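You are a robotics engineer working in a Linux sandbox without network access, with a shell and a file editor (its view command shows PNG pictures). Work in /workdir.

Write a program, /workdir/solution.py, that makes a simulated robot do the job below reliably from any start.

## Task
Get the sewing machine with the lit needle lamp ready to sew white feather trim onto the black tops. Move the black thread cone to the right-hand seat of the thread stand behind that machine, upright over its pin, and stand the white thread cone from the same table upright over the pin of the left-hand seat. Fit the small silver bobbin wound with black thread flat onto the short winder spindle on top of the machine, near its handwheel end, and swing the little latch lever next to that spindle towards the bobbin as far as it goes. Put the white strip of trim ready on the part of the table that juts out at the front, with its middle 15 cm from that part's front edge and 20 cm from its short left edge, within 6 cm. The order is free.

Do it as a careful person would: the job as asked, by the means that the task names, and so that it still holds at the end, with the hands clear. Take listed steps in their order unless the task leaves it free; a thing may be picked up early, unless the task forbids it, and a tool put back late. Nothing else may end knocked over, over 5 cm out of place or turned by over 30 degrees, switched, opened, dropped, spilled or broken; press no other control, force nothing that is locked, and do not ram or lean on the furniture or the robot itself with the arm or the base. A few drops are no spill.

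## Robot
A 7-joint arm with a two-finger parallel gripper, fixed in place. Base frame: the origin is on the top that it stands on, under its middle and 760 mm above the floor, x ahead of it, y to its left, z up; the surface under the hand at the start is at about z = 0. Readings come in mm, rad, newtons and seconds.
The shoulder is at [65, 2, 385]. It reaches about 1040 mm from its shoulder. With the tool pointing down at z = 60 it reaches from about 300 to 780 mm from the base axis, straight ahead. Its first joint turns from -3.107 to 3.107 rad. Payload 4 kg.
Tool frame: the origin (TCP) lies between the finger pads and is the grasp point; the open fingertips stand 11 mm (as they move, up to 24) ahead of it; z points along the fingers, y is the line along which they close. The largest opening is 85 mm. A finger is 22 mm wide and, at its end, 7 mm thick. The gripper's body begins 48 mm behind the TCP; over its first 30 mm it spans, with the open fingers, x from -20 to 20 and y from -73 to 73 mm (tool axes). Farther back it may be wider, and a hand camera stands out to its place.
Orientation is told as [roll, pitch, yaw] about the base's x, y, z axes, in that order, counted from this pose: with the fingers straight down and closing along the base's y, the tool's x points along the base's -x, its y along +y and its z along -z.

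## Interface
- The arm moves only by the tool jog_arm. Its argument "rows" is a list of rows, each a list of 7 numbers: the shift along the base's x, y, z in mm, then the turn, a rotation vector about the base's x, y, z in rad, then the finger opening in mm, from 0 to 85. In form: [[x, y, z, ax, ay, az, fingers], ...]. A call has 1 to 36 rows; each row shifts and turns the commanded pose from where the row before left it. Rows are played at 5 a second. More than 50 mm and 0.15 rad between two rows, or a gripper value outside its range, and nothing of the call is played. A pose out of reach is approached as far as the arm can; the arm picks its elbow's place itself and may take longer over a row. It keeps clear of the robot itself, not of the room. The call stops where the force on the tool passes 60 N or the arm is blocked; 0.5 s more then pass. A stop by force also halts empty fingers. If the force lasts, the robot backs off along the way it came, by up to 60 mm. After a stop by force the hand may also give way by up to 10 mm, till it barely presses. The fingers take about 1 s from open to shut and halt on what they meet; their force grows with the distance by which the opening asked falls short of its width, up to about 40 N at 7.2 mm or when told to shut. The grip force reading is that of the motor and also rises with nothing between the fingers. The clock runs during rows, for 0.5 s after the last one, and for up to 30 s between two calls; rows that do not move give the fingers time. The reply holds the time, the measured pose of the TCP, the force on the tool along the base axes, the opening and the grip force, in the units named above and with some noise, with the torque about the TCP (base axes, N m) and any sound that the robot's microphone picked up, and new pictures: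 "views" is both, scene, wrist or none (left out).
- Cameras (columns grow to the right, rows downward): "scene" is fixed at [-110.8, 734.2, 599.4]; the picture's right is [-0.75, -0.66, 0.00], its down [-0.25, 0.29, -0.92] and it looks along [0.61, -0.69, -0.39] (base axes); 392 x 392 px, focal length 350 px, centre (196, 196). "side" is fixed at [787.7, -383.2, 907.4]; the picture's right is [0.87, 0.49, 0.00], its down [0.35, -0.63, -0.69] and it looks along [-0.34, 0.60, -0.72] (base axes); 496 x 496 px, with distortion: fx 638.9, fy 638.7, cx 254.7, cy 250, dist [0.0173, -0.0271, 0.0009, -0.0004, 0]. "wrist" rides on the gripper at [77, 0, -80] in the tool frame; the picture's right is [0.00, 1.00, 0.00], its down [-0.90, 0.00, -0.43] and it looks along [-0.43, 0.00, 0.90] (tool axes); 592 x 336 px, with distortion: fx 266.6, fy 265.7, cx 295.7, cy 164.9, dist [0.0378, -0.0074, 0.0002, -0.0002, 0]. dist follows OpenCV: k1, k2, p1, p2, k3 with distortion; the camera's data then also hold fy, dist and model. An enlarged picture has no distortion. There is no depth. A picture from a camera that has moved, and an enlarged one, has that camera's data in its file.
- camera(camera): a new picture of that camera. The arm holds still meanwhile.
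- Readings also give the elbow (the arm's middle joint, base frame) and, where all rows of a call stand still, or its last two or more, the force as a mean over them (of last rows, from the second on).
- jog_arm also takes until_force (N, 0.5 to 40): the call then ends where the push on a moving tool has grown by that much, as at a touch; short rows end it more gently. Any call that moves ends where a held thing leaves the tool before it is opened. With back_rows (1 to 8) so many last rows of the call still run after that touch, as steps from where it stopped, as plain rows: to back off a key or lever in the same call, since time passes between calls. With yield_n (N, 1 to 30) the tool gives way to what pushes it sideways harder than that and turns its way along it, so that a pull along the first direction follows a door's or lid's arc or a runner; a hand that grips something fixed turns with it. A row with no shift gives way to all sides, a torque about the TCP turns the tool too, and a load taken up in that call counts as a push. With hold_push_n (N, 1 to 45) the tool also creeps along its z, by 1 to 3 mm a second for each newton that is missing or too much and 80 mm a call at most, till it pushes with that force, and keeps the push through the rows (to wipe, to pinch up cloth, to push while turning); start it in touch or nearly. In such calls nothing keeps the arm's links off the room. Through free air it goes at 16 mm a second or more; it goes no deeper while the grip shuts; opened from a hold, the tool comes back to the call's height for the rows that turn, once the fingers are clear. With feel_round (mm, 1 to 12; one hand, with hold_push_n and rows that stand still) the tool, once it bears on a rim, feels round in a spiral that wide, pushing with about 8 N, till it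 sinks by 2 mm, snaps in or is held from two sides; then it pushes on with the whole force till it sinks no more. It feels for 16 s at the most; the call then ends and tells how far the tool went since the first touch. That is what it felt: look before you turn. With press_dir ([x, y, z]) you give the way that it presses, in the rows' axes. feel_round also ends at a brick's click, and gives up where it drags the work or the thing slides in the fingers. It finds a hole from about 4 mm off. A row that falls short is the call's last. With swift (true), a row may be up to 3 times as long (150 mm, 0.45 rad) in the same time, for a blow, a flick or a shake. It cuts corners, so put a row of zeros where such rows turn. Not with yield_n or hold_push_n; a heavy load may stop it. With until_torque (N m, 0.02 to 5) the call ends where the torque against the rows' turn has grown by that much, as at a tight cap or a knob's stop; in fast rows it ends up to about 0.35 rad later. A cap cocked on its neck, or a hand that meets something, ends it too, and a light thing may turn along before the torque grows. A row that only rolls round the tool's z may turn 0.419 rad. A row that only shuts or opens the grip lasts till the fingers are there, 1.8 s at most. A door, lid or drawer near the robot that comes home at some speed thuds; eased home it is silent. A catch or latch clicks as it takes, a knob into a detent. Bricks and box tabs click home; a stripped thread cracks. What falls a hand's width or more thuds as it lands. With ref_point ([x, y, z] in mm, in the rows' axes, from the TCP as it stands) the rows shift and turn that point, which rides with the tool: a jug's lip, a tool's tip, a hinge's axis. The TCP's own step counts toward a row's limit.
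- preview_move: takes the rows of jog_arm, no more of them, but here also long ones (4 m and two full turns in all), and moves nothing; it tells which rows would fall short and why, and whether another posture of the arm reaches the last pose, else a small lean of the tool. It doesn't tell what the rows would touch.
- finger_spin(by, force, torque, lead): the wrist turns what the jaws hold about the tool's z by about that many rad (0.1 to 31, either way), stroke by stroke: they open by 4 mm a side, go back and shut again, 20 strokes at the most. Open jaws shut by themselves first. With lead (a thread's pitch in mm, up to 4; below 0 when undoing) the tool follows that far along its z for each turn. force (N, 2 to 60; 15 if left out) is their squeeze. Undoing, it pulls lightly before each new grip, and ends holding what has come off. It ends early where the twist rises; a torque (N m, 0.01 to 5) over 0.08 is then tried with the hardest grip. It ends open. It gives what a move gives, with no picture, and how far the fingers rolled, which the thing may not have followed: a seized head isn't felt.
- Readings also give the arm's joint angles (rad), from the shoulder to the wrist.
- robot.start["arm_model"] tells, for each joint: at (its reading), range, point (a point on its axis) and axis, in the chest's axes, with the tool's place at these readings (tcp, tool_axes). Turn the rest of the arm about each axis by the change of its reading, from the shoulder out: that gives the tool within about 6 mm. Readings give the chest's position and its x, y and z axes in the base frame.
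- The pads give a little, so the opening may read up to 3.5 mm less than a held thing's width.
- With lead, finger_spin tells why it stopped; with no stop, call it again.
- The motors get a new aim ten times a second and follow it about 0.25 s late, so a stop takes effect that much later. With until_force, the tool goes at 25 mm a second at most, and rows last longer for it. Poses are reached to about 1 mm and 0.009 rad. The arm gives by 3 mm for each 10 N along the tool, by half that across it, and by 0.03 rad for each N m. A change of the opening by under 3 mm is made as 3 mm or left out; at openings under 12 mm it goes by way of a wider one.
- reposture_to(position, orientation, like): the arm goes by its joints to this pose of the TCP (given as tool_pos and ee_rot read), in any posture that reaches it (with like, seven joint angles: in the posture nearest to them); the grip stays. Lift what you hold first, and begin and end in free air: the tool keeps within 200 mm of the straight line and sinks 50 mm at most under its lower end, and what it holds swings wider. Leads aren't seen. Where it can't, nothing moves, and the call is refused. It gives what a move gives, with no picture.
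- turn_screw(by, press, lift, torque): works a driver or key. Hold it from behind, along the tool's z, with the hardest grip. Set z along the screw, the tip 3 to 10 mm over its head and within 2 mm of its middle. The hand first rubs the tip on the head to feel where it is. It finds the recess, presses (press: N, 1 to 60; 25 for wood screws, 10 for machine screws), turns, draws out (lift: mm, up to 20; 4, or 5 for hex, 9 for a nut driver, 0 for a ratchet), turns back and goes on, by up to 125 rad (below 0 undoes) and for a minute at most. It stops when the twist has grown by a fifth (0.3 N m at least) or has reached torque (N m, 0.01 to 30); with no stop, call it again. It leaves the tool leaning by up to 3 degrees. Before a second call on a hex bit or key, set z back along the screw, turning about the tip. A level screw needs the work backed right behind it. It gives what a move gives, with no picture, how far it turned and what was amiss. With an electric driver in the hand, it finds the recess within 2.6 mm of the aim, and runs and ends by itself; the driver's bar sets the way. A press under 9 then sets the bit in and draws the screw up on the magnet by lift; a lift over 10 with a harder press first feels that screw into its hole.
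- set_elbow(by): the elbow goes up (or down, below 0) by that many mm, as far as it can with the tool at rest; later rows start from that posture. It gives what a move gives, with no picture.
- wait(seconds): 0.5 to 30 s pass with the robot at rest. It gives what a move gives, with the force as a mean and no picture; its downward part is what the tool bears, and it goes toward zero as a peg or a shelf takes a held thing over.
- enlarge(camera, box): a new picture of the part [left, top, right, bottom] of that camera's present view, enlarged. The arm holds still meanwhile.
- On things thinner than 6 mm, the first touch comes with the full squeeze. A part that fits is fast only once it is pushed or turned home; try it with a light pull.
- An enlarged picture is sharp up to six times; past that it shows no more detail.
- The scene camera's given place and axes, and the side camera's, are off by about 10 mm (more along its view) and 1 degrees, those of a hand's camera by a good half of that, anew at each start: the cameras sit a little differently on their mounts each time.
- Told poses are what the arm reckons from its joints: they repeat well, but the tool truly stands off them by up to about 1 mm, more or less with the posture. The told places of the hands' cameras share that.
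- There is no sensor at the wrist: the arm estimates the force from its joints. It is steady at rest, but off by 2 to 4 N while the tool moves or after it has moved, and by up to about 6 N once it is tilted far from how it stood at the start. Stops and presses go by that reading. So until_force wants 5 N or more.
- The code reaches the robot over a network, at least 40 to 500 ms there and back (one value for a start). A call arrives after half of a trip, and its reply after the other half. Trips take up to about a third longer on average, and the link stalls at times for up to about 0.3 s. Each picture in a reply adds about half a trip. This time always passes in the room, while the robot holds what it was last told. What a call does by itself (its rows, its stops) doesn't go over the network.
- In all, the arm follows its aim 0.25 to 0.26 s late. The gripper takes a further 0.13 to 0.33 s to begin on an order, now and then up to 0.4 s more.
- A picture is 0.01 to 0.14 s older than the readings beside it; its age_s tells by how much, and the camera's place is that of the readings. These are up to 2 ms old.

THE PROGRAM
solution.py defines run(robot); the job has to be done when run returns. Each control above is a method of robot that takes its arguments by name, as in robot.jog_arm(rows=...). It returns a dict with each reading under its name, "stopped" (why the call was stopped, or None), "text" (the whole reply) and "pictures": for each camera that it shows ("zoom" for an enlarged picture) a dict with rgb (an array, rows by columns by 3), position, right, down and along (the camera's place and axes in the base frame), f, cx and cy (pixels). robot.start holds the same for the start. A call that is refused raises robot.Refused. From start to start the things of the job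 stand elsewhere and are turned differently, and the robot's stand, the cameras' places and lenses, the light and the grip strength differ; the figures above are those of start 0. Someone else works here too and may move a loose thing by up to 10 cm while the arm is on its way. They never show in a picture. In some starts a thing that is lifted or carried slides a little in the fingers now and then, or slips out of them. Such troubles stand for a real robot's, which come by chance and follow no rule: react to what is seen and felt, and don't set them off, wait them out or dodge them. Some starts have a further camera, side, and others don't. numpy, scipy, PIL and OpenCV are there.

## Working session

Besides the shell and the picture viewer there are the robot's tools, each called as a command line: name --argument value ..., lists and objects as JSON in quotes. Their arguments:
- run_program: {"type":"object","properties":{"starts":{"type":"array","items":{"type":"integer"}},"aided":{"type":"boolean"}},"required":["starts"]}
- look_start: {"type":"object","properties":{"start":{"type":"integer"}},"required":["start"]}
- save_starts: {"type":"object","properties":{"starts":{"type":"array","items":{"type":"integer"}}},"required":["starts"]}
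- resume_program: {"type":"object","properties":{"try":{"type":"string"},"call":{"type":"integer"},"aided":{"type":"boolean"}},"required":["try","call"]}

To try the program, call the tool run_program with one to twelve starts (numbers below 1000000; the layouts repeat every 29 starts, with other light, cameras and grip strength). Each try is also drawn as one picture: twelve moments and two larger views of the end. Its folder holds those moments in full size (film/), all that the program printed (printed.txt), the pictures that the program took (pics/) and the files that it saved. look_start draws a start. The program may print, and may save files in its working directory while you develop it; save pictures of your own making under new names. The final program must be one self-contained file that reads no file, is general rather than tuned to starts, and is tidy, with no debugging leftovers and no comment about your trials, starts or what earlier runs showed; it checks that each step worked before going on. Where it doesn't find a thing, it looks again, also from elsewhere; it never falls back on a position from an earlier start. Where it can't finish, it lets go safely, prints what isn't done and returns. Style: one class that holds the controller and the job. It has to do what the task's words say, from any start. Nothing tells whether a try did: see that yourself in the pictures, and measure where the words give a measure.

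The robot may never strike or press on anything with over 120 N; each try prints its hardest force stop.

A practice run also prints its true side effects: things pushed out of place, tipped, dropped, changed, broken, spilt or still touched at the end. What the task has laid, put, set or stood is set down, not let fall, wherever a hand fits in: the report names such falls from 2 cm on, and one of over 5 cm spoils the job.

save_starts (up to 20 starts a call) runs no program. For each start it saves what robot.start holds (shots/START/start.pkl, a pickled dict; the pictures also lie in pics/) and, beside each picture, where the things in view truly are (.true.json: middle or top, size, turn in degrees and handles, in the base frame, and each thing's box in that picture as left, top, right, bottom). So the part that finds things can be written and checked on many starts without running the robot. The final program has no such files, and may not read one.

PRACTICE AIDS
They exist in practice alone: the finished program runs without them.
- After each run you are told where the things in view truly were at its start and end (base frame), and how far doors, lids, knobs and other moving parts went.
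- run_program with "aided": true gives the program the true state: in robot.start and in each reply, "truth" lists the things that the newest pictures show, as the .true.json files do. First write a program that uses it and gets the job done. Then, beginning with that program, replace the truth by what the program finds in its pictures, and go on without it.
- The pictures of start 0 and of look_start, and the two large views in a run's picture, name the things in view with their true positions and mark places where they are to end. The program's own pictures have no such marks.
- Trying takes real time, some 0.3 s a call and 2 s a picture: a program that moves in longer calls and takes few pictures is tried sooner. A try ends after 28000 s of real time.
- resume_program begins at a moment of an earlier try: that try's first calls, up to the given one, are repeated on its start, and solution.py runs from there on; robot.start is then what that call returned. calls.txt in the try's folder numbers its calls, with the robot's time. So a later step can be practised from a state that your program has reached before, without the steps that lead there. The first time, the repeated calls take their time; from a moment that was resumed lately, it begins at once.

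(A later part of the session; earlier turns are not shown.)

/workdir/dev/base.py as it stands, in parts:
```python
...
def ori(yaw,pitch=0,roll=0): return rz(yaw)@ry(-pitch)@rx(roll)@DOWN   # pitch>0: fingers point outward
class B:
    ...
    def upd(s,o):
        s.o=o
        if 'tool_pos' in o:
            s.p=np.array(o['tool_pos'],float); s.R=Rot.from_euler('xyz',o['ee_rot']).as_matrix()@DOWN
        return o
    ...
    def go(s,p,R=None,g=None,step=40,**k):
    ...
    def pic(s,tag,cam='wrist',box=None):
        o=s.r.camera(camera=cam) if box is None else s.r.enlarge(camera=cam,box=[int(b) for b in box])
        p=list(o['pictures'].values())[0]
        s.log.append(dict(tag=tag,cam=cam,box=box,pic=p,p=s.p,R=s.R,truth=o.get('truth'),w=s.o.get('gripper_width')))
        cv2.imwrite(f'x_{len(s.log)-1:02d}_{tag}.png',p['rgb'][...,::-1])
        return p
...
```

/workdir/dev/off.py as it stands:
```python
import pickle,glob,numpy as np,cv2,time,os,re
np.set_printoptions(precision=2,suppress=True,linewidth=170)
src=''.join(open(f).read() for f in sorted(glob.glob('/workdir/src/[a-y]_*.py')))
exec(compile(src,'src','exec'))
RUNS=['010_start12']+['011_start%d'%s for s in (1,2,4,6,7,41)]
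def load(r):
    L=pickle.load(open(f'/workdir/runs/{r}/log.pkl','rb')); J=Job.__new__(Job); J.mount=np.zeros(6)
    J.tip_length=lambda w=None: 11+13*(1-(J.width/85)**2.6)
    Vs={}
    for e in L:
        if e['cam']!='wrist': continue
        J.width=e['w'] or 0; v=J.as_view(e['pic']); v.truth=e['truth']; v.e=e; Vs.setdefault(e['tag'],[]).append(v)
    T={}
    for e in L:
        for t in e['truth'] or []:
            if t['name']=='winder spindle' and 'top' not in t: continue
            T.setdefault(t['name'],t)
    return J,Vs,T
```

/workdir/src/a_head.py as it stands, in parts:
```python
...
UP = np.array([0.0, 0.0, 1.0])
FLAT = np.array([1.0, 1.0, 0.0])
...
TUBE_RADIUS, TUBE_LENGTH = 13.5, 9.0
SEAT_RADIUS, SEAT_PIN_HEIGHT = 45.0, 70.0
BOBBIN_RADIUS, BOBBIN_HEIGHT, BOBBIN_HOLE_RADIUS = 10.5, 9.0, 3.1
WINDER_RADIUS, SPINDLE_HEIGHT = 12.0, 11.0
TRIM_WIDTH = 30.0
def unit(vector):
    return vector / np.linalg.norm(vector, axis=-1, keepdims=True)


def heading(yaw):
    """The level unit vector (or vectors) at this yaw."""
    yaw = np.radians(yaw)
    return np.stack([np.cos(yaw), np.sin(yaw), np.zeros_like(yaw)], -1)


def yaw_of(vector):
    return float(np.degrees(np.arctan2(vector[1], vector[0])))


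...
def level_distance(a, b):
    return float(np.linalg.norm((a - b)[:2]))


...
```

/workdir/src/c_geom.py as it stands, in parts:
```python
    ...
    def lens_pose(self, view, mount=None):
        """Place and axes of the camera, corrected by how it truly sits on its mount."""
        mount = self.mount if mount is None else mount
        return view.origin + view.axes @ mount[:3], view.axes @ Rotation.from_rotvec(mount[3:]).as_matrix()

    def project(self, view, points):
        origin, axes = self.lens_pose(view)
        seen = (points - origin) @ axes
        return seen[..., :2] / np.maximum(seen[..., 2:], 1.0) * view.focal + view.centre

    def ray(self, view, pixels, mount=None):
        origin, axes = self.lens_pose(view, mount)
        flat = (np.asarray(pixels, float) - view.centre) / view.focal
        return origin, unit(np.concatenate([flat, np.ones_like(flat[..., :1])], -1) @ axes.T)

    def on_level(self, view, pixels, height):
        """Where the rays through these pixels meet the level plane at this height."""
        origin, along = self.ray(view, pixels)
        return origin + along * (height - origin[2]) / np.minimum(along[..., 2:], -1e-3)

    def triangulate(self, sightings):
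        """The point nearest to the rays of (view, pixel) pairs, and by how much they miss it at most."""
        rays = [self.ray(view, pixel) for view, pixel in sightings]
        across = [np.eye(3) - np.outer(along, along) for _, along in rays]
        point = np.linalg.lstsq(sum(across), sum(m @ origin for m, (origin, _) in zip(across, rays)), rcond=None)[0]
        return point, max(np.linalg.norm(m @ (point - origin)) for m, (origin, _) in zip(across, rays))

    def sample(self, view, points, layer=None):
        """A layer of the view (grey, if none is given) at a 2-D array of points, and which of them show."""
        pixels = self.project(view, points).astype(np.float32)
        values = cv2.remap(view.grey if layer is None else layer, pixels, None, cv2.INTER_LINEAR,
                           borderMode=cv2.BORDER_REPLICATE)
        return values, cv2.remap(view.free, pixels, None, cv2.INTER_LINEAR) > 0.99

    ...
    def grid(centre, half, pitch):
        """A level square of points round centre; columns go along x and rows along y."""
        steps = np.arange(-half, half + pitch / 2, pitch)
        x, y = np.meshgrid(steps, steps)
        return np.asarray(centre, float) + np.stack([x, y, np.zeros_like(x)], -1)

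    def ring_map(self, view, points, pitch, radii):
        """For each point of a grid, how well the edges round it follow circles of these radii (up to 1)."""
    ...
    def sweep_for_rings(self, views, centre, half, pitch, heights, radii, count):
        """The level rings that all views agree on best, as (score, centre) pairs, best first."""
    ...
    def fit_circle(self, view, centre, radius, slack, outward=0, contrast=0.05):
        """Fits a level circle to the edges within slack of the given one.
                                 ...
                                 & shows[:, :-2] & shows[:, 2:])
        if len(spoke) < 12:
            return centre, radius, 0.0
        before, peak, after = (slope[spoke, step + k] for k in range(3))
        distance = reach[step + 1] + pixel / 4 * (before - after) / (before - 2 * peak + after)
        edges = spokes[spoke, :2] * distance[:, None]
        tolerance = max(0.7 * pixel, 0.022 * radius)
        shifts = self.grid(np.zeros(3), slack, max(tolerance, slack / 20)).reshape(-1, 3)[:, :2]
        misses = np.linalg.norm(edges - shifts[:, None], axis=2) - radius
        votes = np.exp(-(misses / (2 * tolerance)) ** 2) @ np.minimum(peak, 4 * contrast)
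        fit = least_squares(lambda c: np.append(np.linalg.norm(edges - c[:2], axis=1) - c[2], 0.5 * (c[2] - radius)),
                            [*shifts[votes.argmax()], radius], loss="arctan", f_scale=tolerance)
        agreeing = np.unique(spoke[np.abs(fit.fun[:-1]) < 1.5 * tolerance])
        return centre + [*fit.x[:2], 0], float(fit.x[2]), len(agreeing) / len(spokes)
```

```bash
cd /workdir; python - <<'EOF'
s=open('src/c_geom.py').read()
old=s[s.index("        misses = np.linalg.norm(edges - shifts"):s.index("        agreeing =")]
new='''        distances = np.linalg.norm(edges - shifts[:, None], axis=2)
        sizes = radius * np.array([0.94, 0.97, 1.0, 1.03, 1.06])
        votes = np.array([np.exp(-((distances - size) / (2 * tolerance)) ** 2) @ np.minimum(peak, 4 * contrast)
                          for size in sizes])
        size, shift = np.unravel_index(votes.argmax(), votes.shape)
        fit = least_squares(lambda c: np.append(np.linalg.norm(edges - c[:2], axis=1) - c[2], 0.2 * (c[2] - radius)),
                            [*shifts[shift], sizes[size]], loss="arctan", f_scale=tolerance)
'''
s=s.replace(old,new); open('src/c_geom.py','w').write(s)
s=open('src/a_head.py').read().replace("WINDER_RADIUS, SPINDLE_HEIGHT = 12.0","WINDER_RADIUS, SPINDLE_HEIGHT = 13.2"); open('src/a_head.py','w').write(s)
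EOF
cat > dev/t2.py <<'EOF'
from off import *
def calibrate(J,views,X,wr=0.3):
    for it in range(2):
        obs=[]
        for v in views:
            c,r,sh=J.fit_circle(v,X,WINDER_RADIUS,12 if it==0 else 3,-1,0.1)
            if sh>0.4: obs.append((v,J.project(v,c),np.linalg.norm(c-J.lens_pose(v)[0])*WINDER_RADIUS/r,sh))
        def res(x):
            out=[x[:3]/5*.4,x[3:6]/0.008*.4]
            for v,px,rng,sh in obs:
                o,d=J.ray(v,px,x[:6]); e=x[6:]-o; out+= [e-d*(e@d),[(e@d-rng)*wr*sh]]
            return np.concatenate(out)
        f=least_squares(res,np.r_[J.mount,X],x_scale=[1,1,1,.005,.005,.005,1,1,1],loss='soft_l1',f_scale=0.6); J.mount=f.x[:6]; X=f.x[6:]
    return X,f.fun[6:].reshape(-1,4),obs
if __name__=='__main__':
  for r in RUNS:
    J,Vs,T=load(r); sp=np.array(T['winder spindle']['top'])
    c=J.sweep_for_rings([Vs['O2'][0],Vs['O3'][0]],np.array([600,250,0.]),220,1.2,np.arange(150,320,6.),(12.5,15),1)[0][1]
    X,res,obs=calibrate(J,Vs['cal'],c,0.15)
    print(r,'err',X-sp,'mount',J.mount[:3],np.degrees(J.mount[3:]),'res',np.linalg.norm(res[:,:3],axis=1),res[:,3]/.15)
    for tag in ('bob','bob2','bobheld'):
        for v in Vs.get(tag,[]):
            b=[t for t in v.truth if t['name']=='bobbin'][0]; b=np.array(b['centre'])*FLAT+UP*9
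            c,rr,sh=J.fit_circle(v,b,3.1,5,1,0.05); c,rr,sh=J.fit_circle(v,c,3.1,1.5,1,0.03); print('    ',tag,c-b,round(rr,2),round(sh,2),end='')
    print()
    s2=np.array(T['thread stand second seat']['top']); sg=[]
    for tag in ('stand','seat2','blk_pre','blk_held'):
        for v in Vs.get(tag,[]):
            c,rr,sh=J.fit_circle(v,s2,45,8,0,0.02); print('    ',tag,c-s2,round(rr,2),round(sh,2),end=''); sg.append((v,J.project(v,c)))
    print(' tri',J.triangulate(sg)[0]-s2)
EOF
cd dev; python t2.py
```

```text
010_start12 err [-0.82 -1.24 -0.06] mount [2.68 2.41 5.37] [-0.11 -0.54 -0.14] res [0.37 0.16 0.24 0.16 0.37 0.11] [ -4.15  -2.87  -8.45  -4.01 -10.5   -1.76]
     bob [-0.66 -1.41  0.  ] 3.13 1.0     bob2 [-0.53 -1.73  0.  ] 3.14 1.0     bobheld [-0.27 -1.65  0.  ] 3.15 1.0
     stand [-0.55 -0.3   0.  ] 50.78 0.82     seat2 [-0.49 -0.46  0.  ] 50.92 0.86     blk_pre [-0.36 -0.4   0.  ] 50.77 0.81     blk_held [4.64 1.4  0.  ] 46.07 0.28 tri [-0.62  2.82  3.35]
011_start1 err [-0.6  -0.89  1.88] mount [ 3.84 -1.53  2.88] [ 0.26 -0.1   0.06] res [0.37 0.15 0.64 0.21 0.13 0.1 ] [ -3.86  -1.86  -8.09  -3.33 -11.02  -1.14]
     bob [ 1.05 -3.04  0.  ] 3.22 0.96     bob2 [ 1.61 -3.36  0.  ] 3.25 0.85     bobheld [ 2.83 -3.2   0.  ] 3.28 0.88
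     stand [-0.34 -0.62  0.  ] 50.92 0.71     seat2 [-0.   -0.55  0.  ] 51.04 0.71     blk_pre [-0.54 -2.62  0.  ] 51.21 0.54     blk_held [3.85 3.42 0.  ] 45.57 0.32 tri [-0.98  3.77  4.42]
011_start2 err [ 0.33 -1.14  1.71] mount [-1.34  0.61  7.22] [ 0.06 -0.38 -0.21] res [0.16 0.21 0.26 0.05 0.22 0.11] [ -4.4   -1.66  -8.99  -4.68 -10.03  -1.39]
     bob [ 2.8  -2.35  0.  ] 3.19 1.0     bob2 [ 3.32 -2.18  0.  ] 3.22 1.0     bobheld [ 3.17 -3.17  0.  ] 3.26 1.0
     stand [ 0.07 -1.54  0.  ] 51.11 0.58     seat2 [ 0.84 -1.69  0.  ] 51.17 0.61     blk_pre [ 0.06 -3.5   0.  ] 51.54 0.53     blk_held [-0.47  1.92  0.  ] 46.67 0.5 tri [-0.26  0.14  1.47]
011_start4 err [0.75 1.19 1.14] mount [-2.25 -3.96  0.83] [ 0.55 -0.7  -0.34] res [0.19 0.27 0.16 0.07 0.36 0.22] [ -4.67  -3.09  -8.67  -5.1  -10.3   -1.91]
     bob [ 1.6  -0.05  0.  ] 3.17 1.0     bob2 [1.6  0.13 0.  ] 3.19 1.0     bobheld [ 1.96 -0.82  0.  ] 3.21 1.0
     stand [0.43 0.01 0.  ] 50.98 0.82     seat2 [ 0.59 -0.06  0.  ] 51.14 0.74     blk_pre [ 0.44 -0.23  0.  ] 51.01 0.75     blk_held [-3.88  1.67  0.  ] 44.33 0.53 tri [ 0.54 -1.47 -2.19]
011_start6 err [-0.78 -0.24  8.49] mount [1.74 2.43 5.  ] [-0.13 -0.23  0.21] res [0.23 0.28 0.9  0.28 0.17] [-6.27 -6.12 -6.6  -2.28 -6.76]
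     bob [ 2.22 -3.93  0.  ] 3.31 1.0     bob2 [0. 0. 0.] 3.1 0.0     bobheld [0. 0. 0.] 3.1 0.0
     stand [-0.38 -0.95  0.  ] 51.09 0.57     seat2 [ 0.24 -0.44  0.  ] 51.43 0.46     blk_pre [-3.35 -4.07  0.  ] 52.03 0.49     blk_held [4.69 0.68 0.  ] 46.31 0.18 tri [-2.7   5.13  7.47]
011_start7 err [ 0.25 -0.23  1.71] mount [3.52 1.3  4.17] [-0.2  -0.05 -0.31] res [0.08 0.19 0.42 0.26 0.22 0.09] [ -4.19  -2.26  -9.02  -3.3  -12.15  -1.45]

     stand [-0.22 -0.11  0.  ] 50.86 0.88     seat2 [-0.04 -0.1   0.  ] 51.06 0.94     blk_pre [-0.25 -0.58  0.  ] 51.13 0.76 tri [-0.3   0.19  0.5 ]
011_start41 err [-1.02 -1.94  0.9 ] mount [2.23 3.71 2.09] [ 0.14  0.43 -0.37] res [0.25 0.38 0.35 0.11 0.22 0.18] [-4.57 -2.35 -9.16 -5.25 -7.67 -1.87]
     bob [ 0.52 -3.47  0.  ] 3.17 1.0     bob2 [0. 0. 0.] 3.1 0.0     bobheld [0. 0. 0.] 3.1 0.0
     stand [-0.81 -1.31  0.  ] 50.88 0.65     seat2 [-0.58 -1.57  0.  ] 51.01 0.65     blk_pre [-0.75 -1.93  0.  ] 50.99 0.58     blk_held [2.53 3.19 0.  ] 46.67 0.4 tri [-1.04  2.19  3.11]
```

```bash
cd /workdir; sed -i 's/WINDER_RADIUS, SPINDLE_HEIGHT = 13.2/WINDER_RADIUS, SPINDLE_HEIGHT = 12.85/; s/SEAT_RADIUS, SEAT_PIN_HEIGHT = 45.0/SEAT_RADIUS, SEAT_PIN_HEIGHT = 51.0/' src/a_head.py; cd dev; sed -i 's/J.fit_circle(v,s2,45,8/J.fit_circle(v,s2,51,8/; s/0.15)$/0.05)/; s/res\[:,3\]\/.15/res[:,3]\/.05/' t2.py; python t2.py
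```

```text
010_start12 err [-0.92 -1.22  0.11] mount [2.44 2.27 5.59] [-0.14 -0.48 -0.15] res [0.4  0.23 0.12 0.12 0.2  0.05] [ 0.48  0.59 -3.27  0.88 -4.23  0.44]
     bob [-0.74 -1.42  0.  ] 3.12 1.0     bob2 [-0.7  -1.71  0.  ] 3.13 1.0     bobheld [-0.49 -1.61  0.  ] 3.14 1.0
     stand [-1.63 -0.84  0.  ] 52.17 0.92     seat2 [-1.33 -1.52  0.  ] 52.03 0.9     blk_pre [-1.02 -1.54  0.  ] 51.85 0.89     blk_held [ 0.8  -2.08  0.  ] 54.21 0.4 tri [-1.31 -0.59  1.08]
011_start1 err [-0.68 -0.87  1.97] mount [ 3.48 -1.76  3.25] [ 0.21 -0.01  0.06] res [0.39 0.1  0.48 0.24 0.13 0.18] [ 0.73  1.42 -2.88  1.4  -4.33  1.01]
     bob [ 0.92 -3.    0.  ] 3.21 0.96     bob2 [ 1.34 -3.27  0.  ] 3.24 0.86     bobheld [ 2.48 -3.06  0.  ] 3.26 0.88
     stand [-0.87 -2.24  0.  ] 52.76 0.88     seat2 [ 0.03 -2.4   0.  ] 52.56 0.89     blk_pre [-0.91 -4.18  0.  ] 52.58 0.81     blk_held [-0.19  1.22  0.  ] 55.35 0.43 tri [-1.19  0.07  2.17]
011_start2 err [ 0.27 -1.15  1.7 ] mount [-1.94  0.27  7.62] [-0.02 -0.22 -0.16] res [0.18 0.16 0.15 0.06 0.03 0.04] [ 0.13  1.42 -3.64  0.07 -0.32  0.86]
     bob [ 2.63 -2.32  0.  ] 3.18 1.0     bob2 [ 2.92 -2.15  0.  ] 3.21 1.0     bobheld [ 2.66 -3.09  0.  ] 3.25 1.0
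     stand [ 0.93 -3.64  0.  ] 52.8 0.89     seat2 [ 1.5  -3.46  0.  ] 52.75 0.92     blk_pre [ 0.53 -4.56  0.  ] 52.61 0.9     blk_held [5.87 2.11 0.  ] 50.87 0.57 tri [0.16 1.91 5.08]
011_start4 err [0.61 1.24 1.32] mount [-2.9  -4.22  1.28] [ 0.5  -0.53 -0.33] res [0.26 0.14 0.09 0.02 0.22 0.25] [-0.34 -0.51 -3.18 -0.18 -4.03  0.05]
     bob [ 1.41 -0.02  0.  ] 3.16 1.0     bob2 [1.18 0.16 0.  ] 3.18 1.0     bobheld [ 1.43 -0.74  0.  ] 3.19 1.0
     stand [1.75 0.29 0.  ] 52.28 0.88     seat2 [ 1.91 -0.11  0.  ] 52.22 0.96     blk_pre [ 1.79 -0.48  0.  ] 52.03 0.78     blk_held [-3.81  2.15  0.  ] 49.83 0.58 tri [ 1.88 -1.79 -2.75]
011_start6 err [ 0.13 -0.24  1.8 ] mount [ 2.25  0.59 13.38] [ 0.09 -0.04 -0.01] res [0.07 0.17 0.06 0.05 0.04 0.12] [-2.91 -2.91 -2.94  1.06 -3.37  0.34]
     bob [ 0.65 -0.61  0.  ] 3.12 1.0     bob2 [ 0.87 -0.86  0.  ] 3.16 1.0     bobheld [ 1.28 -1.58  0.  ] 3.18 1.0
     stand [-0.24  0.64  0.  ] 52.52 0.9     seat2 [-0.15  0.1   0.  ] 52.29 0.94     blk_pre [ 0.09 -0.44  0.  ] 52.06 0.86     blk_held [ 0.7  -0.11  0.  ] 55.77 0.36 tri [-0.14  0.56  0.56]
011_start7 err [ 0.15 -0.21  1.81] mount [3.14 1.1  4.51] [-0.23  0.05 -0.31] res [0.1  0.13 0.31 0.22 0.11 0.  ] [ 0.46  1.16 -3.81  1.54 -5.4   0.86]

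     stand [-0.85 -0.22  0.  ] 52.45 0.9     seat2 [-0.28 -0.89  0.  ] 52.25 0.88     blk_pre [-2.38  0.54  0.  ] 54.27 0.92 tri [-1.53  0.49  0.94]
011_start41 err [-1.12 -1.93  1.08] mount [2.   3.55 2.32] [ 0.11  0.48 -0.38] res [0.2  0.18 0.21 0.13 0.26 0.24] [ 0.14  1.35 -3.94 -0.35 -0.98  0.3 ]
     bob [ 0.45 -3.47  0.  ] 3.17 1.0     bob2 [0. 0. 0.] 3.1 0.0     bobheld [0. 0. 0.] 3.1 0.0
     stand [-1.46 -2.89  0.  ] 52.45 0.89     seat2 [-1.08 -3.12  0.  ] 52.33 0.89     blk_pre [-1.29 -3.73  0.  ] 52.41 0.88     blk_held [0.75 4.03 0.  ] 52.34 0.42 tri [-1.71  1.1   2.95]
```

```bash
cd /workdir; sed -i 's/SEAT_RADIUS, SEAT_PIN_HEIGHT = 51.0/SEAT_RADIUS, SEAT_PIN_HEIGHT = 52.0/' src/a_head.py; cd dev; cat > t3.py <<'EOF'
from off import *
from t2 import calibrate
def collect(r):
    J,Vs,T=load(r); sp=np.array(T['winder spindle']['top'])
    X,res,obs=calibrate(J,Vs['cal'],sp,0.05)
    O=[(0,v,px,rng) for v,px,rng,sh in obs]; P=[sp,np.array(T['thread stand second seat']['top'])]
    def add(k,v,X,r0,sl,out,con,ms=0.7):
        c,rr,sh=J.fit_circle(v,X,r0,sl,out,con)
        if sh>ms: O.append((k,v,J.project(v,c),np.linalg.norm(c-J.lens_pose(v)[0])*r0/rr))
    for tag in ('stand','seat2','blk_pre'): add(1,Vs[tag][0],P[1],52,8,0,0.02)
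    if 'bob' in Vs:
        b=[t for t in Vs['bob'][0].truth if t['name']=='bobbin'][0]; b=np.array(b['centre'])*FLAT+UP*9; P.append(b)
        for tag in ('bob','bob2'): add(2,Vs[tag][0],b,3.1,5,1,0.05)
    return J,O,np.array(P),Vs
if __name__=='__main__':
  for r in RUNS:
    J,O,P,Vs=collect(r)
    for usef in (0,1):
        def res(x):
            out=[x[:3]/[5,5,9]*.4,x[3:6]/0.008*.4,[x[6]*(5 if usef else 1e4)],x[7:]*.5]
            for k,v,px,rng in O:
                o,d=J.ray(v,v.centre+(px-v.centre)/(1+x[6]),x[:6]); e=P[k]+x[7+3*k:10+3*k]-o; out+= [e-d*(e@d),[(e@d-rng*(1+x[6]))*.001]]
            return np.concatenate(out)
        f=least_squares(res,np.r_[J.mount,0,0*P.ravel()],x_scale='jac'); R=f.fun[7+P.size:].reshape(-1,4)
        print(r,'mount',f.x[:3],np.degrees(f.x[3:6]),'f',round(f.x[6],4),'dP',f.x[7:]);print('      res',np.linalg.norm(R[:,:3],axis=1),'rng',R[:,3]*1000)
EOF
python t3.py
```

```text
010_start12 mount [2.9  1.32 5.81] [-0.36 -0.49 -0.19] f 0.0 dP [-0.63 -0.96 -0.36 -0.78 -1.05  0.08 -0.71 -0.77  0.05]
      res [0.36 0.18 0.2  0.31 0.43 0.15 0.32 0.35 0.29 0.07 0.21] rng [ 0.54  0.81 -3.33  0.83 -4.46  1.04  1.25 -0.2  -1.41  0.74  0.81]
010_start12 mount [3.04 1.43 4.26] [-0.34 -0.52 -0.19] f 0.0084 dP [-0.6  -1.01 -0.36 -0.55 -1.12  0.01 -0.64 -0.77  0.11]
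      res [0.3  0.13 0.24 0.3  0.34 0.16 0.28 0.45 0.33 0.06 0.19] rng [ 0.52  0.55 -3.69  0.68 -5.38  1.18  0.05 -0.92 -2.54  0.75  1.22]
011_start1 mount [ 3.05 -2.47  5.11] [0.29 0.22 0.03] f 0.0 dP [-0.26 -0.51  0.3  -0.56 -0.41 -0.12  0.    0.    0.  ]
      res [0.68 0.55 0.34 0.19 0.3  0.24 0.16 0.59 0.68] rng [ 0.48  1.18 -2.82  1.12 -4.5   1.17  2.25  0.08 12.05]
011_start1 mount [ 3.26 -2.27  3.49] [0.33 0.17 0.03] f 0.0085 dP [-0.21 -0.58  0.32 -0.39 -0.46 -0.17  0.    0.    0.  ]
      res [0.61 0.49 0.42 0.21 0.29 0.24 0.27 0.62 0.66] rng [ 0.53  1.14 -3.15  1.04 -5.42  1.4   1.07 -0.64 11.1 ]
011_start2 mount [-1.9   0.27  8.78] [ 0.24 -0.18 -0.03] f -0.0 dP [ 0.55 -0.87  0.42  0.41 -1.49  0.48  0.    0.    0.  ]
      res [0.37 0.07 0.29 0.35 0.12 0.09 0.18 0.4  0.38] rng [ 0.23  1.75 -3.43  0.31 -0.18  1.36  2.84  1.4   0.47]
011_start2 mount [-2.02  0.15  9.77] [ 0.21 -0.15 -0.02] f -0.0052 dP [ 0.53 -0.83  0.4   0.3  -1.45  0.51  0.    0.    0.  ]
      res [0.4  0.1  0.26 0.37 0.16 0.1  0.24 0.35 0.36] rng [ 0.2   1.75 -3.19  0.37  0.38  1.2   3.54  1.83  1.09]
011_start4 mount [-2.4  -4.3   1.53] [ 0.54 -0.72 -0.28] f -0.0 dP [0.63 1.11 0.71 1.04 0.15 0.14 0.78 0.37 0.19]
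      res [0.19 0.11 0.15 0.39 0.32 0.12 0.22 0.21 0.19 0.18 0.19] rng [ 0.12 -0.34 -2.65 -0.09 -3.58  0.55  1.7   0.41 -0.34  2.88  2.56]
011_start4 mount [-2.55 -4.39  2.91] [ 0.54 -0.69 -0.28] f -0.0072 dP [0.6  1.15 0.71 0.87 0.22 0.19 0.72 0.36 0.12]
      res [0.25 0.11 0.16 0.4  0.32 0.12 0.2  0.23 0.15 0.21 0.2 ] rng [ 0.08 -0.32 -2.36 -0.01 -2.81  0.36  2.65  1.    0.52  2.85  2.18]
011_start6 mount [ 3.02 -0.72 13.95] [-0.18 -0.22 -0.01] f 0.0 dP [ 0.42 -0.13  0.56  0.01 -0.04 -0.13  0.29  0.14  0.04]
      res [0.14 0.14 0.12 0.06 0.19 0.1  0.23 0.13 0.22 0.1  0.13] rng [-2.47 -2.46 -2.86  1.39 -3.98  1.16  3.41  1.14 -0.16 -0.18  1.06]
011_start6 mount [ 3.03 -0.71 13.9 ] [-0.18 -0.22 -0.01] f 0.0003 dP [ 0.42 -0.13  0.56  0.01 -0.04 -0.13  0.3   0.14  0.04]
      res [0.14 0.14 0.12 0.06 0.19 0.1  0.23 0.13 0.22 0.09 0.13] rng [-2.47 -2.46 -2.87  1.38 -4.01  1.17  3.37  1.12 -0.19 -0.18  1.07]
011_start7 mount [2.95 0.21 5.93] [-0.29  0.19 -0.41] f 0.0 dP [ 0.42  0.02  0.5  -0.55  0.29 -0.36]
      res [0.28 0.47 0.13 0.18 0.44 0.31 0.38 0.58 0.85] rng [ 0.15  0.9  -3.89  1.24 -5.78  1.06  1.57 -0.45 11.71]
011_start7 mount [3.18 0.44 4.06] [-0.24  0.14 -0.42] f 0.01 dP [ 0.47 -0.05  0.52 -0.35  0.23 -0.4 ]
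      res [0.2  0.39 0.11 0.15 0.42 0.3  0.51 0.62 0.82] rng [ 0.18  0.84 -4.3   1.12 -6.89  1.29  0.15 -1.34 10.57]
011_start41 mount [2.04 2.69 3.23] [ 0.05  0.59 -0.33] f -0.0 dP [-0.7  -1.49  0.02 -0.9  -1.71  0.13  0.    0.    0.  ]
      res [0.45 0.3  0.23 0.4  0.15 0.41 0.28 0.54 0.37] rng [ 0.05  1.39 -3.92 -0.28 -5.03  0.46  1.34  0.16  0.14]
011_start41 mount [2.01 2.66 3.52] [ 0.05  0.59 -0.33] f -0.0015 dP [-0.71 -1.48  0.02 -0.94 -1.7   0.14  0.    0.    0.  ]
      res [0.45 0.31 0.22 0.4  0.16 0.41 0.29 0.52 0.37] rng [ 0.05  1.43 -3.86 -0.25 -4.86  0.43  1.57  0.3   0.35]
```

```bash
cd /workdir; cat > src/d_see.py <<'EOF'
    # ------------------------------------------------------------------ what the pictures show

    def table_in(self, view):
        """The table's yaw and the front left corner of its jutting part, or None."""
        pitch = 2.5
        points = self.grid(view.origin * FLAT, 650, pitch)
        grey, shows = self.sample(view, points)
        dark = (grey < 0.55 * np.percentile(grey[shows], 75)) & shows
        floor = cv2.morphologyEx(dark.astype(np.uint8), cv2.MORPH_OPEN, np.ones((15, 15)))
        rim = (cv2.dilate(floor, np.ones((3, 3))) > floor) & ~dark & (cv2.erode(shows.astype(np.uint8), np.ones((7, 7))) > 0)
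        smooth = cv2.GaussianBlur(floor.astype(np.float32), (0, 0), 2.5)
        inward = -np.stack([cv2.Sobel(smooth, cv2.CV_32F, 1, 0), cv2.Sobel(smooth, cv2.CV_32F, 0, 1), 0 * smooth], -1)
        spots, inward = points[rim], unit(inward[rim] + 1e-9)

        def longest_line(spots, inward, normal):
            spots = spots[inward @ normal > 0.95]
            offsets = spots @ normal
            return max((spots[np.abs(offsets - offset) < 6] for offset in offsets[::4]), key=len, default=spots)

        front = max((longest_line(spots, inward, heading(yaw)) for yaw in np.arange(-135.0, 45.0, 1.5)), key=len)
        if len(front) * pitch < 350:
            return None
        back = np.linalg.svd((front - front.mean(0))[:, :2], full_matrices=False)[2][1]
        back = np.append(back, 0) * np.sign(back @ (view.origin - front.mean(0))[:2])
        left, depth = np.cross(UP, back), (spots - front.mean(0)) @ back
        jutting = (depth > 15) & (depth < 130) & (np.abs(spots @ left - (front @ left).max()) < 60)
        side = longest_line(spots[jutting], inward[jutting], -left)
        if len(side) * pitch < 60:
            return None
        return yaw_of(back), back * (front @ back).mean() + left * (side @ left).mean()

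    def tubes_in(self, view):
        """The green card tubes that stick out of thread cones: the pixel and the width of each."""
        red, green, blue = cv2.GaussianBlur(view.rgb, (0, 0), 0.7).transpose(2, 0, 1)
        mask = ((green > 1.35 * red + 3) & (green > 1.15 * blue + 2)).astype(np.uint8)
        blocked = cv2.dilate((view.free < 0.99).astype(np.uint8), np.ones((3, 3)), borderValue=1,
                             borderType=cv2.BORDER_CONSTANT)
        tubes = []
        for outline in cv2.findContours(cv2.morphologyEx(mask, cv2.MORPH_CLOSE, np.ones((3, 3))),
                                        cv2.RETR_EXTERNAL, cv2.CHAIN_APPROX_NONE)[0]:
            moments = cv2.moments(cv2.convexHull(outline))
            if moments["m00"] > 25 and not blocked[outline[:, 0, 1], outline[:, 0, 0]].any():
                pixel = np.array([moments["m10"], moments["m01"]]) / moments["m00"]
                rays = self.ray(view, outline[:, 0])[1]
                tubes.append(SimpleNamespace(pixel=pixel, angle=np.linalg.norm(rays[:, None] - rays, axis=2).max()))
        return tubes

    def colour_of(self, views, top):
        """The colour of the thread on an upright cone with its tube at top."""
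        shades = []
        for view in views:
            around = heading(yaw_of(view.origin - top) + np.arange(-40.0, 41.0, 10.0))
            depths = np.arange(10.0, 50.0, 5.0)[:, None, None]
            rgb, shows = self.sample(view, top - UP * depths + around * (19 + 0.12 * depths), view.rgb)
            shades.extend(rgb[shows] / np.percentile(view.grey, 70))
        if not shades:
            return None
        shade = np.median(shades, 0)
        if shade.max() < 0.3:
            return "black"
        return "white" if shade.min() > 0.7 * shade.max() else "coloured"

    def cones_in(self, views):
        """The cones whose tubes show in two views: the tube's middle and the thread's colour."""
        cones = []
        for first, second in itertools.combinations(views, 2):
            for a, b in itertools.product(self.tubes_in(first), self.tubes_in(second)):
                tube, miss = self.triangulate([(first, a.pixel), (second, b.pixel)])
                widths = np.array([a.angle, b.angle]) * np.linalg.norm(tube - [first.origin, second.origin], axis=1)
                if miss < 4 and np.all(np.abs(widths / (2 * TUBE_RADIUS) - 1) < 0.25):
                    cones.append(SimpleNamespace(tube=tube, colour=self.colour_of([first, second], tube)))
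        return cones

    def dark_spots_in(self, view, height):
        """Dark spots no larger than a bobbin on a bright surface, darkest first."""
        grey = cv2.GaussianBlur(view.grey, (0, 0), 0.8)
        size = int(1.2 * 2 * BOBBIN_RADIUS * view.focal[0] / (view.origin[2] - height)) | 1
        around = cv2.morphologyEx(grey, cv2.MORPH_CLOSE, np.ones((size, size)))
        depth = (around - grey) / np.percentile(view.grey, 70) * view.free
        count, labels, boxes, _ = cv2.connectedComponentsWithStats((depth > 0.15).astype(np.uint8))
        spots = []
        for label in range(1, count):
            if boxes[label, 2:4].max() <= 1.6 * size:
                rows, columns = np.nonzero(labels == label)
                weights = depth[rows, columns]
                pixel = np.array([columns @ weights, rows @ weights]) / weights.sum()
                spots.append((weights.max(), self.on_level(view, pixel, height)))
        return [spot for _, spot in sorted(spots, key=lambda entry: -entry[0])]

    def bobbin_in(self, view, guess, slack):
        """The middle of the top face of a bobbin that lies flat near guess, or None."""
        pitch = max(0.2, np.linalg.norm(guess - view.origin) / view.focal[0])
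        points = self.grid(guess, slack + BOBBIN_RADIUS, pitch)
        scores = np.max([self.ring_map(view, points, pitch, [BOBBIN_HOLE_RADIUS * k]) for k in (0.9, 1, 1.1)], 0)
        hole = points[np.unravel_index(scores.argmax(), scores.shape)]
        hole, radius, share = self.fit_circle(view, hole, BOBBIN_HOLE_RADIUS, 1.2, outward=1, contrast=0.015)
        scale = radius / BOBBIN_HOLE_RADIUS
        rim, _, rim_share = self.fit_circle(view, hole, BOBBIN_RADIUS * scale, 1.0, contrast=0.006)
        if share < 0.6 or rim_share < 0.35 or level_distance(rim, hole) > 1.2:
            return None
        origin = self.lens_pose(view)[0]
        return origin + (hole - origin) / scale

    def latch_in(self, view):
        """The latch next to the winder: its free end, and the direction in which that points; or None."""
        pitch = 0.4
        points = self.grid(self.winder + UP * SPINDLE_HEIGHT, 60, pitch)
        grey, shows = self.sample(view, points)
        bar = (grey < 0.72 * np.median(grey[shows])) & shows
        bar &= np.linalg.norm((points - points.mean((0, 1))), axis=2) > BOBBIN_RADIUS
        bar = cv2.morphologyEx(bar.astype(np.uint8), cv2.MORPH_OPEN,
                               cv2.getStructuringElement(cv2.MORPH_ELLIPSE, (11, 11)))
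        count, labels = cv2.connectedComponents(bar)
        bars = []
        for label in range(1, count):
            spots = points[labels == label]
            middle = spots.mean(0)
            way = np.linalg.svd(spots - middle, full_matrices=False)[2][0]
            way *= -np.sign(way @ self.back)
            length, width = np.ptp(spots @ way), np.ptp(spots @ np.cross(UP, way))
            if 25 < length < 55 and width < 16:
                bars.append((middle + way * ((spots - middle) @ way).max(), way))
        return min(bars, key=lambda bar: level_distance(bar[0], self.winder), default=None)

    def trim_in(self, views):
        """The white strip on the table: its middle, its yaw there and its ends; or None."""
        pitch = 2.0
        points = self.grid(self.on_table(330, 200), 520, pitch)
        gains = []
        for view in views:
            rgb, shows = self.sample(view, points, view.rgb)
            blue = cv2.GaussianBlur(rgb[..., 2], (0, 0), 1.0)
            ground = cv2.morphologyEx(blue, cv2.MORPH_OPEN, cv2.getStructuringElement(cv2.MORPH_ELLIPSE, (27, 27)))
            table = cv2.medianBlur(np.clip(blue, 0, 255).astype(np.uint8), 51)
            gains.append(np.where(shows, blue / (np.maximum(ground, table) + 1), np.nan))
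        gain = np.nan_to_num(np.fmin.reduce(gains))
        white = cv2.morphologyEx((gain > 1.08).astype(np.uint8), cv2.MORPH_OPEN, np.ones((5, 5)))
        count, labels = cv2.connectedComponents(cv2.dilate(white, np.ones((11, 11))))
        strips = []
        for label in range(1, count):
            part = (labels == label) & (white > 0)
            spots = points[part]
            middle = spots.mean(0)
            way = np.linalg.svd(spots - middle, full_matrices=False)[2][0]
            along = (spots - middle) @ way
            length = np.ptp(along)
            if 110 < length < 300 and 0.65 < len(spots) * pitch ** 2 / length / TRIM_WIDTH < 1.5:
                near = spots[np.abs(along) < 35]
                ends = [spots[along < along.min() + 10].mean(0), spots[along > along.max() - 10].mean(0)]
                strips.append(SimpleNamespace(middle=near.mean(0), yaw=yaw_of(way), ends=ends, length=length,
                                              whiteness=float(np.median(gain[part]))))
        return max(strips, key=lambda strip: strip.length * (strip.whiteness - 1), default=None)

    def on_table(self, from_left, from_front, height=0.0):
        """The point so far from the jutting part's left edge and from its front edge."""
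        return self.corner - self.left * from_left + self.back * from_front + UP * height

EOF
cd dev; cat > t4.py <<'EOF'
from off import *
from t2 import calibrate
for r in RUNS:
    J,Vs,T=load(r); sp=np.array(T['winder spindle']['top'])
    X,res,obs=calibrate(J,Vs['cal'],sp,0.05); J.winder=X
    t=time.time(); yaw,J.corner=J.table_in(Vs['O1'][0]); J.back=heading(yaw); J.left=np.cross(UP,J.back)
    st=np.array(T['sewing table front strip']['top']); U=heading(45.);V=heading(-45.)
    print(r,'table',round(yaw,2),'goal err',J.on_table(200,150)-(st+U*(600-179.6)+V*(29.7-9.9)),round(time.time()-t,1))
    print('  seats',[(round(s,2),p) for s,p in J.sweep_for_rings([Vs['stand'][0],Vs['seat2'][0]],X+J.back*220,260,2.5,np.arange(150,380,8.),(52,),4)],T['thread stand second seat']['top'])
    print('  cones',[(c.colour,c.tube) for c in J.cones_in([Vs['stand'][0],Vs['seat2'][0]])],[(c.colour,c.tube) for c in J.cones_in([Vs['blk_pre'][0],Vs['blk_above'][0]])],T['thread stand first seat']['top'])
    if 'wh_above' in Vs: print('  white',[(c.colour,c.tube) for c in J.cones_in([Vs['O1'][0],Vs['wh_above'][0]])],[t['centre'] for t in Vs['O1'][0].truth if t['name']=='thread cone'])
    sps=J.dark_spots_in(Vs['O1'][0],5); sps=[s for s in sps if 10<(s-J.corner)@J.back<300]; print('  spots',len(sps),np.array(sps[:4])[:,:2].ravel(),T['bobbin']['centre'])
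    for tag in ('bobw','bob','bob2','bobheld'):
        for v in Vs.get(tag,[])[:1]:
            b=[t for t in v.truth if t['name']=='bobbin']
            if b: b=np.array(b[0]['centre'])*FLAT+UP*9; c=J.bobbin_in(v,b+[3,-4,0],10); print('   ',tag,None if c is None else c-b,end='')
    print()
    for tag in ('cal','fitted','latched'):
        for v in Vs.get(tag,[])[:1]:
            l=J.latch_in(v); print('   ',tag,l and (np.array([(l[0]-X)@U,(l[0]-X)@V]),round(yaw_of(l[1]),1)),end='')
    print()
    for tag in ('O1','trim','end'):
        for v in Vs.get(tag,[])[:1]:
            s=J.trim_in([v]); print('   ',tag,s and (s.middle,round(s.yaw),round(s.length),round(s.whiteness,2)),end='')
    print(T['feather trim']['centre'])
EOF
python t4.py
```

```text
010_start12 table -45.02 goal err [3.68 4.13 0.  ] 0.1
  seats [(0.63, array([ 549.1 , -107.33,  254.  ])), (0.45, array([691.6 ,  -7.33, 254.  ])), (0.43, array([771.6 , -19.83, 166.  ])), (0.28, array([ 656.6 , -152.33,  238.  ]))] [548.0, -102.0, 260.0]
  cones [] [('black', array([687.7 ,  -3.8 , 370.56]))] [689.0, -3.0, 260.0]
  white [('white', array([239.37, 315.76, 112.03]))] [[689.0, -3.0, 318.0], [242.0, 315.0, 58.0]]
  spots 6 [ 212.06  322.58  -49.17 -200.82  352.51  362.19   82.75  202.43] [356.0, 363.0, 5.0]
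    bobw [ 4.12 -7.12 -9.73]    bob [-1.29 -0.84  1.03]    bob2 [-1.4  -0.96  1.03]    bobheld [-1.39 -0.66  1.1 ]
    cal (array([  5.69, -17.45]), 79.0)    fitted None    latched None
    O1 (array([  42.38, -218.56,    0.  ]), 26, 295, 1.73)    trim (array([169.46, 108.04,   0.  ]), 136, 291, 1.25)    end (array([156.41, 117.85,   0.  ]), 137, 291, 1.26)[177.0, 106.0, 1.0]
011_start1 table -44.86 goal err [5.34 4.28 0.  ] 0.0
  seats [(0.63, array([584.77, -74.05, 254.  ])), (0.48, array([749.77,  28.45, 230.  ])), (0.39, array([827.27,   5.95, 150.  ])), (0.3, array([672.27,  18.45, 310.  ]))] [583.0, -67.0, 260.0]
  cones [] [('black', array([721.49,  33.53, 373.26]))] [725.0, 32.0, 260.0]
  white [('white', array([319.17, 381.37, 112.28]))] [[725.0, 32.0, 318.0], [320.0, 383.0, 58.0]]
  spots 11 [ -46.03 -206.67  307.54  401.41   83.73  198.88  356.26  385.82] [486.0, 301.0, 5.0]
    bobw [ 4.31 -7.17 -6.97]    bob [-1.83 -0.06  4.87]    bob2 [-1.59 -0.05  4.03]    bobheld [-0.94  0.61  3.8 ]
    cal (array([  6.03, -17.67]), 77.6)    fitted None    latched None
    O1 (array([208.66, 136.51,   0.  ]), 136, 252, 1.3)    trim (array([208.89, 138.36,   0.  ]), 136, 252, 1.29)    end (array([201.  , 142.93,   0.  ]), 136, 231, 1.29)[212.0, 141.0, 1.0]
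011_start2 table -44.99 goal err [7.82 0.25 0.  ] 0.0
  seats [(0.64, array([587.85, -74.69, 254.  ])), (0.48, array([725.35,  30.31, 262.  ])), (0.43, array([802.85,   5.31, 190.  ])), (0.27, array([ 690.35, -114.69,  246.  ]))] [583.0, -67.0, 260.0]
  cones [] [('black', array([722.21,  33.36, 373.51]))] [725.0, 32.0, 260.0]
  white [('white', array([336.19, 341.96, 110.25]))] [[725.0, 32.0, 318.0], [335.0, 345.0, 58.0]]
  spots 10 [ 329.23  354.34  -46.13 -208.37   86.76  197.18  470.88  341.64] [469.0, 345.0, 5.0]
    bobw [ 7.46 -7.31 -8.59]    bob [ 0.55 -0.34  3.51]    bob2 [0.52 0.07 3.17]    bobheld [-0.44 -0.15  3.39]
    cal (array([-30.53, -19.29]), 133.5)
    O1 (array([210.35, 134.87,   0.  ]), 136, 252, 1.29)[212.0, 141.0, 1.0]
011_start4 table -44.75 goal err [10.89  8.16  0.  ] 0.0
  seats [(0.63, array([588.86, -71.65, 254.  ])), (0.48, array([758.86,  28.35, 222.  ])), (0.36, array([831.36,   0.85, 158.  ])), (0.31, array([681.36,  15.85, 302.  ]))] [583.0, -67.0, 260.0]
  cones [] [('black', array([723.22,  34.04, 371.88]))] [725.0, 32.0, 260.0]
  white [('white', array([350.4 , 340.62, 110.38]))] [[725.0, 32.0, 318.0], [349.0, 339.0, 58.0]]
  spots 19 [ 349.27  352.9   -34.57 -196.42  432.45  387.83   91.28  204.27] [432.0, 387.0, 5.0]
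    bobw [ 5.17 -4.35 -7.63]    bob [-0.38  1.68  2.95]    bob2 [-0.6   1.84  2.19]    bobheld [-0.75  1.32  2.28]
    cal None    fitted None    latched None
    O1 (array([212.9 , 141.79,   0.  ]), 136, 252, 1.3)    trim (array([212.33, 138.67,   0.  ]), 136, 250, 1.3)    end (array([738.  , 755.71,   0.  ]), 141, 153, 3.97)[212.0, 141.0, 1.0]
011_start6 table -44.65 goal err [5.8  8.77 0.  ] 0.0
  seats [(0.64, array([621.14, -34.34, 254.  ])), (0.49, array([818.64,  50.66, 206.  ])), (0.34, array([726.14,  48.16, 294.  ])), (0.28, array([731.14, -79.34, 238.  ]))] [619.0, -32.0, 260.0]
  cones [] [('black', array([760.65,  66.62, 370.25]))] [760.0, 67.0, 260.0]
  white [] [[760.0, 67.0, 318.0], [334.0, 360.0, 58.0]]
  spots 7 [ 325.46  378.16  -45.39 -200.09  389.1   454.89   84.56  202.56] [391.0, 453.0, 5.0]
    bobw [ 5.67 -5.95 -9.81]    bob [ 0.26 -0.21  0.71]    bob2 [-0.27  0.33  1.57]    bobheld [-0.31  0.05  1.8 ]
    cal (array([-32.46, -21.54]), 135.7)    fitted None    latched None
    O1 (array([244.2 , 176.36,   0.  ]), 136, 252, 1.32)    trim (array([ 177.95, -129.  ,    0.  ]), 132, 187, 4.56)    end (array([535.93, 418.97,   0.  ]), 74, 156, 1.29)[247.0, 177.0, 1.0]
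011_start7 table -44.98 goal err [2.98 6.28 0.  ] 0.0
  seats [(0.64, array([585.26, -71.22, 254.  ])), (0.48, array([722.76,  31.28, 262.  ])), (0.44, array([800.26,  18.78, 174.  ])), (0.29, array([ 692.76, -116.22,  238.  ]))] [583.0, -67.0, 260.0]
  cones [] [('black', array([725.42,  31.02, 370.61]))] [725.0, 32.0, 260.0]
  spots 8 [ 355.39  349.39  -50.37 -203.39   80.53  202.2   442.22  319.22] [446.0, 318.0, 5.0]

    cal (array([  6.55, -17.32]), 76.4)
    O1 (array([ -33.65, -221.37,    0.  ]), -34, 136, 1.74)[212.0, 141.0, 1.0]
011_start41 table -45.0 goal err [5.38 0.71 0.  ] 0.0
  seats [(0.63, array([ 548.91, -107.96,  254.  ])), (0.49, array([711.41, -10.46, 230.  ])), (0.39, array([786.41, -30.46, 150.  ])), (0.31, array([631.41, -15.46, 318.  ]))] [548.0, -102.0, 260.0]
  cones [] [('black', array([686.19,  -2.81, 372.12]))] [689.0, -3.0, 260.0]
  white [('white', array([240.85, 313.11, 111.28]))] [[689.0, -3.0, 318.0], [242.0, 315.0, 58.0]]
  spots 7 [ 212.85  319.56  353.96  358.7   -48.04 -205.67   83.65  198.88] [356.0, 363.0, 5.0]
    bobw [ 5.28 -8.99 -9.46]    bob [-1.16 -1.76  3.1 ]    bob2 None    bobheld None
    cal (array([  4.56, -18.22]), 81.2)
    O1 (array([  93.43, -183.11,    0.  ]), 44, 250, 1.74)[177.0, 106.0, 1.0]
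```

```bash
cd /workdir; sed -n 28,42p runs/011_start1/calls.txt | tr '\n' ';'; grep 'blk' runs/011_start1/printed.txt | cut -c1-60; cat > dev/e9.py <<'EOF'
Z=np.array([0,0,1.]); U=np.array([.70711,.70711,0]); V=np.array([.70711,-.70711,0])
def run(robot):
    b=B(robot); b.g=0; R=ori(-45,30); s=np.array([583,-67,260.])
    def rep(tag):
        ts=[(t['centre'],t.get('tilt')) for t in (b.o.get('truth') or []) if t['name']=='thread cone' and t['centre'][2]>200]
        print(tag,'p',np.round([(b.p-s)@U,(b.p-s)@V,b.p[2]-260],1),'w',b.o['gripper_width'],(b.o['stopped'] or '')[14:70],ts)
    b.pic('a')
    for off in (V*4,V*7,U*7,V*10,U*11,-V*14):
        b.go(s+Z*170+off,R); b.go(s+Z*160+off,R); b.go(s+Z*74+off,R,step=4,until_force=6); rep(str(np.round(off)))
        if b.p[2]>260+120 :
            b.upd(robot.jog_arm(rows=[[0]*7]*5,hold_push_n=6,feel_round=10,press_dir=[0,0,-1])); rep('  felt')
        b.go(b.p*[1,1,0]+Z*430,R)
    print('\n'*900)
EOF
cat dev/base.py dev/e9.py > solution.py
```

```text
28 36.3 s jog_arm;29 36.3 s camera;30 37.9 s jog_arm;31 40.4 s jog_arm;32 40.4 s camera;33 42.0 s jog_arm;34 43.5 s jog_arm;35 45.3 s jog_arm;36 45.3 s camera;37 46.7 s jog_arm;38 46.8 s camera;39 52.5 s jog_arm;40 53.9 s jog_arm;41 54.8 s jog_arm;42 54.9 s camera;blk at t 37.9 p [724.8, 32.4, 341.0] w 82.4 stop  [([725.0, 
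blk grip t 40.4 p [724.4, 32.6, 340.8] w 56.0 stop  [([725.0
blk lift t 42.0 p [724.5, 31.8, 412.7] w 56.0 stop  [([725.0
blk up t 43.5 p [654.4, 102.2, 411.3] w 56.0 stop  [([655.0,
blk over t 45.3 p [512.4, 4.5, 411.8] w 56.0 stop  [([513.0,
blk over t 46.7 p [583.5, -67.7, 411.4] w 56.0 stop  [([584.
blk down t 52.5 p [583.1, -67.1, 340.9] w 56.0 stop stopped 
```

resume_program --try "runs/011_start1" --call 37 --aided true

```text
start 1: the program ran to its end; ended at 92 s after 25 calls; force stops 0; side effects: cone black is still touched; picture: runs/015_start1/film.png
truly, at the start (base frame, mm): thread cone middle [725.0, 32.0, 318.0], turned -135.0 degrees; thread stand second seat top [583.0, -67.0, 260.0], turned -135.0 degrees; thread cone middle [320.0, 383.0, 58.0], turned -109.0 degrees; thread stand first seat top [725.0, 32.0, 260.0], turned -135.0 degrees; bobbin middle [486.0, 301.0, 5.0], turned -51.0 degrees; winder spindle top [647.0, 272.0, 226.0], turned -135.0 degrees; bobbin winder latch middle [629.0, 248.0, 233.0], turned to 0.0 degrees (shut 0.0, open 26.0); feather trim middle [212.0, 141.0, 1.0], its own corners [[114.0, 222.0, 1.0], [296.0, 46.0, 2.0], [315.0, 70.0, 1.0], [137.0, 241.0, 1.0]], 100% lying open; sewing table front strip top [134.0, 120.0, 0.0], turned -135.0 degrees
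truly, at the end (base frame, mm): thread cone middle [574.0, -58.0, 408.0], turned -135.0 degrees; thread stand second seat top [583.0, -67.0, 260.0], turned -135.0 degrees; thread cone middle [320.0, 383.0, 58.0], turned -109.0 degrees; thread stand first seat top [725.0, 32.0, 260.0], turned -135.0 degrees; bobbin middle [486.0, 301.0, 5.0], turned -51.0 degrees; winder spindle top [647.0, 272.0, 226.0], turned -135.0 degrees; bobbin winder latch middle [629.0, 248.0, 233.0], turned to 0.0 degrees (shut 0.0, open 26.0); feather trim middle [212.0, 141.0, 1.0], its own corners [[114.0, 222.0, 1.0], [296.0, 46.0, 2.0], [315.0, 70.0, 1.0], [137.0, 241.0, 1.0]], 100% lying open; sewing table front strip top [134.0, 120.0, 0.0], turned -135.0 degrees; handwheel middle [547.0, 172.0, 150.0], turned to 0.0 degrees (shut 0.0, open 360.0); sewing machine plug middle [577.0, -167.0, 52.0], turned -135.0 degrees; winder spindle middle [647.0, 272.0, 225.0], turned to 0.0 degrees (shut 0.0, open 360.0); power switch middle [561.0, 277.0, 176.0], turned to 14.0 degrees (shut -14.0, open 14.0); sewing machine cord middle [628.0, -33.0, 9.0]; side table isolator middle [501.0, -245.0, 52.0], turned to 90.0 degrees (shut 0.0, open 90.0); needle lamp button middle [585.0, 300.0, 176.0], slid to -0.0 (shut 0.0, open 3.0)
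truly, parts that move: bobbin winder latch turns from 0 (shut) to 26 (open) degrees: 0 at the start, 0 to 0 on the way, 0 at the end; power switch turns from -14 (shut) to 14 (open) degrees: 14 at the start, 14 to 14 on the way, 14 at the end; winder spindle turns from 0 (shut) to 360 (open) degrees: 0 at the start, 0 to 0 on the way, 0 at the end; needle lamp button slides from 0 (shut) to 3 (open) mm: -0 at the start, -0 to -0 on the way, -0 at the end; handwheel turns from 0 (shut) to 360 (open) degrees: 0 at the start, 0 to 0 on the way, 0 at the end; sew button slides from 0 (shut) to 3 (open) mm: -0 at the start, -0 to -0 on the way, -0 at the end; stitch length dial turns from -90 (shut) to 90 (open) degrees: 0 at the start, 0 to 0 on the way, 0 at the end; reverse lever turns from 0 (shut) to 24 (open) degrees: -0 at the start, -0 to -0 on the way, -0 at the end
[ 3. -3.  0.] p [-0.1  4.  80.6] w 56.0  22: the force on the tool changed by as much as was ask [([586.0, -70.0, 318.0], 0)]
[ 5. -5.  0.] p [-0.4  6.6 80.6] w 56.0  22: the force on the tool changed by as much as was ask [([588.0, -73.0, 318.0], 1)]
[5. 5. 0.] p [ 6.9 -0.1 80.5] w 56.0  22: the force on the tool changed by as much as was ask [([588.0, -63.0, 318.0], 0)]
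[ 7. -7.  0.] p [ 0.1  8.2 80.3] w 56.0  22: the force on the tool changed by as much as was ask [([589.0, -73.0, 318.0], 0)]
[8. 8. 0.] p [ 8.3  0.3 80.5] w 56.0  22: the force on the tool changed by as much as was ask [([589.0, -62.0, 318.0], 0)]
[-10.  10.  -0.] p [  0.2 -12.7  99.2] w 56.0  18: the force on the tool changed by as much as was ask [([575.0, -59.0, 336.0], 14)]
```

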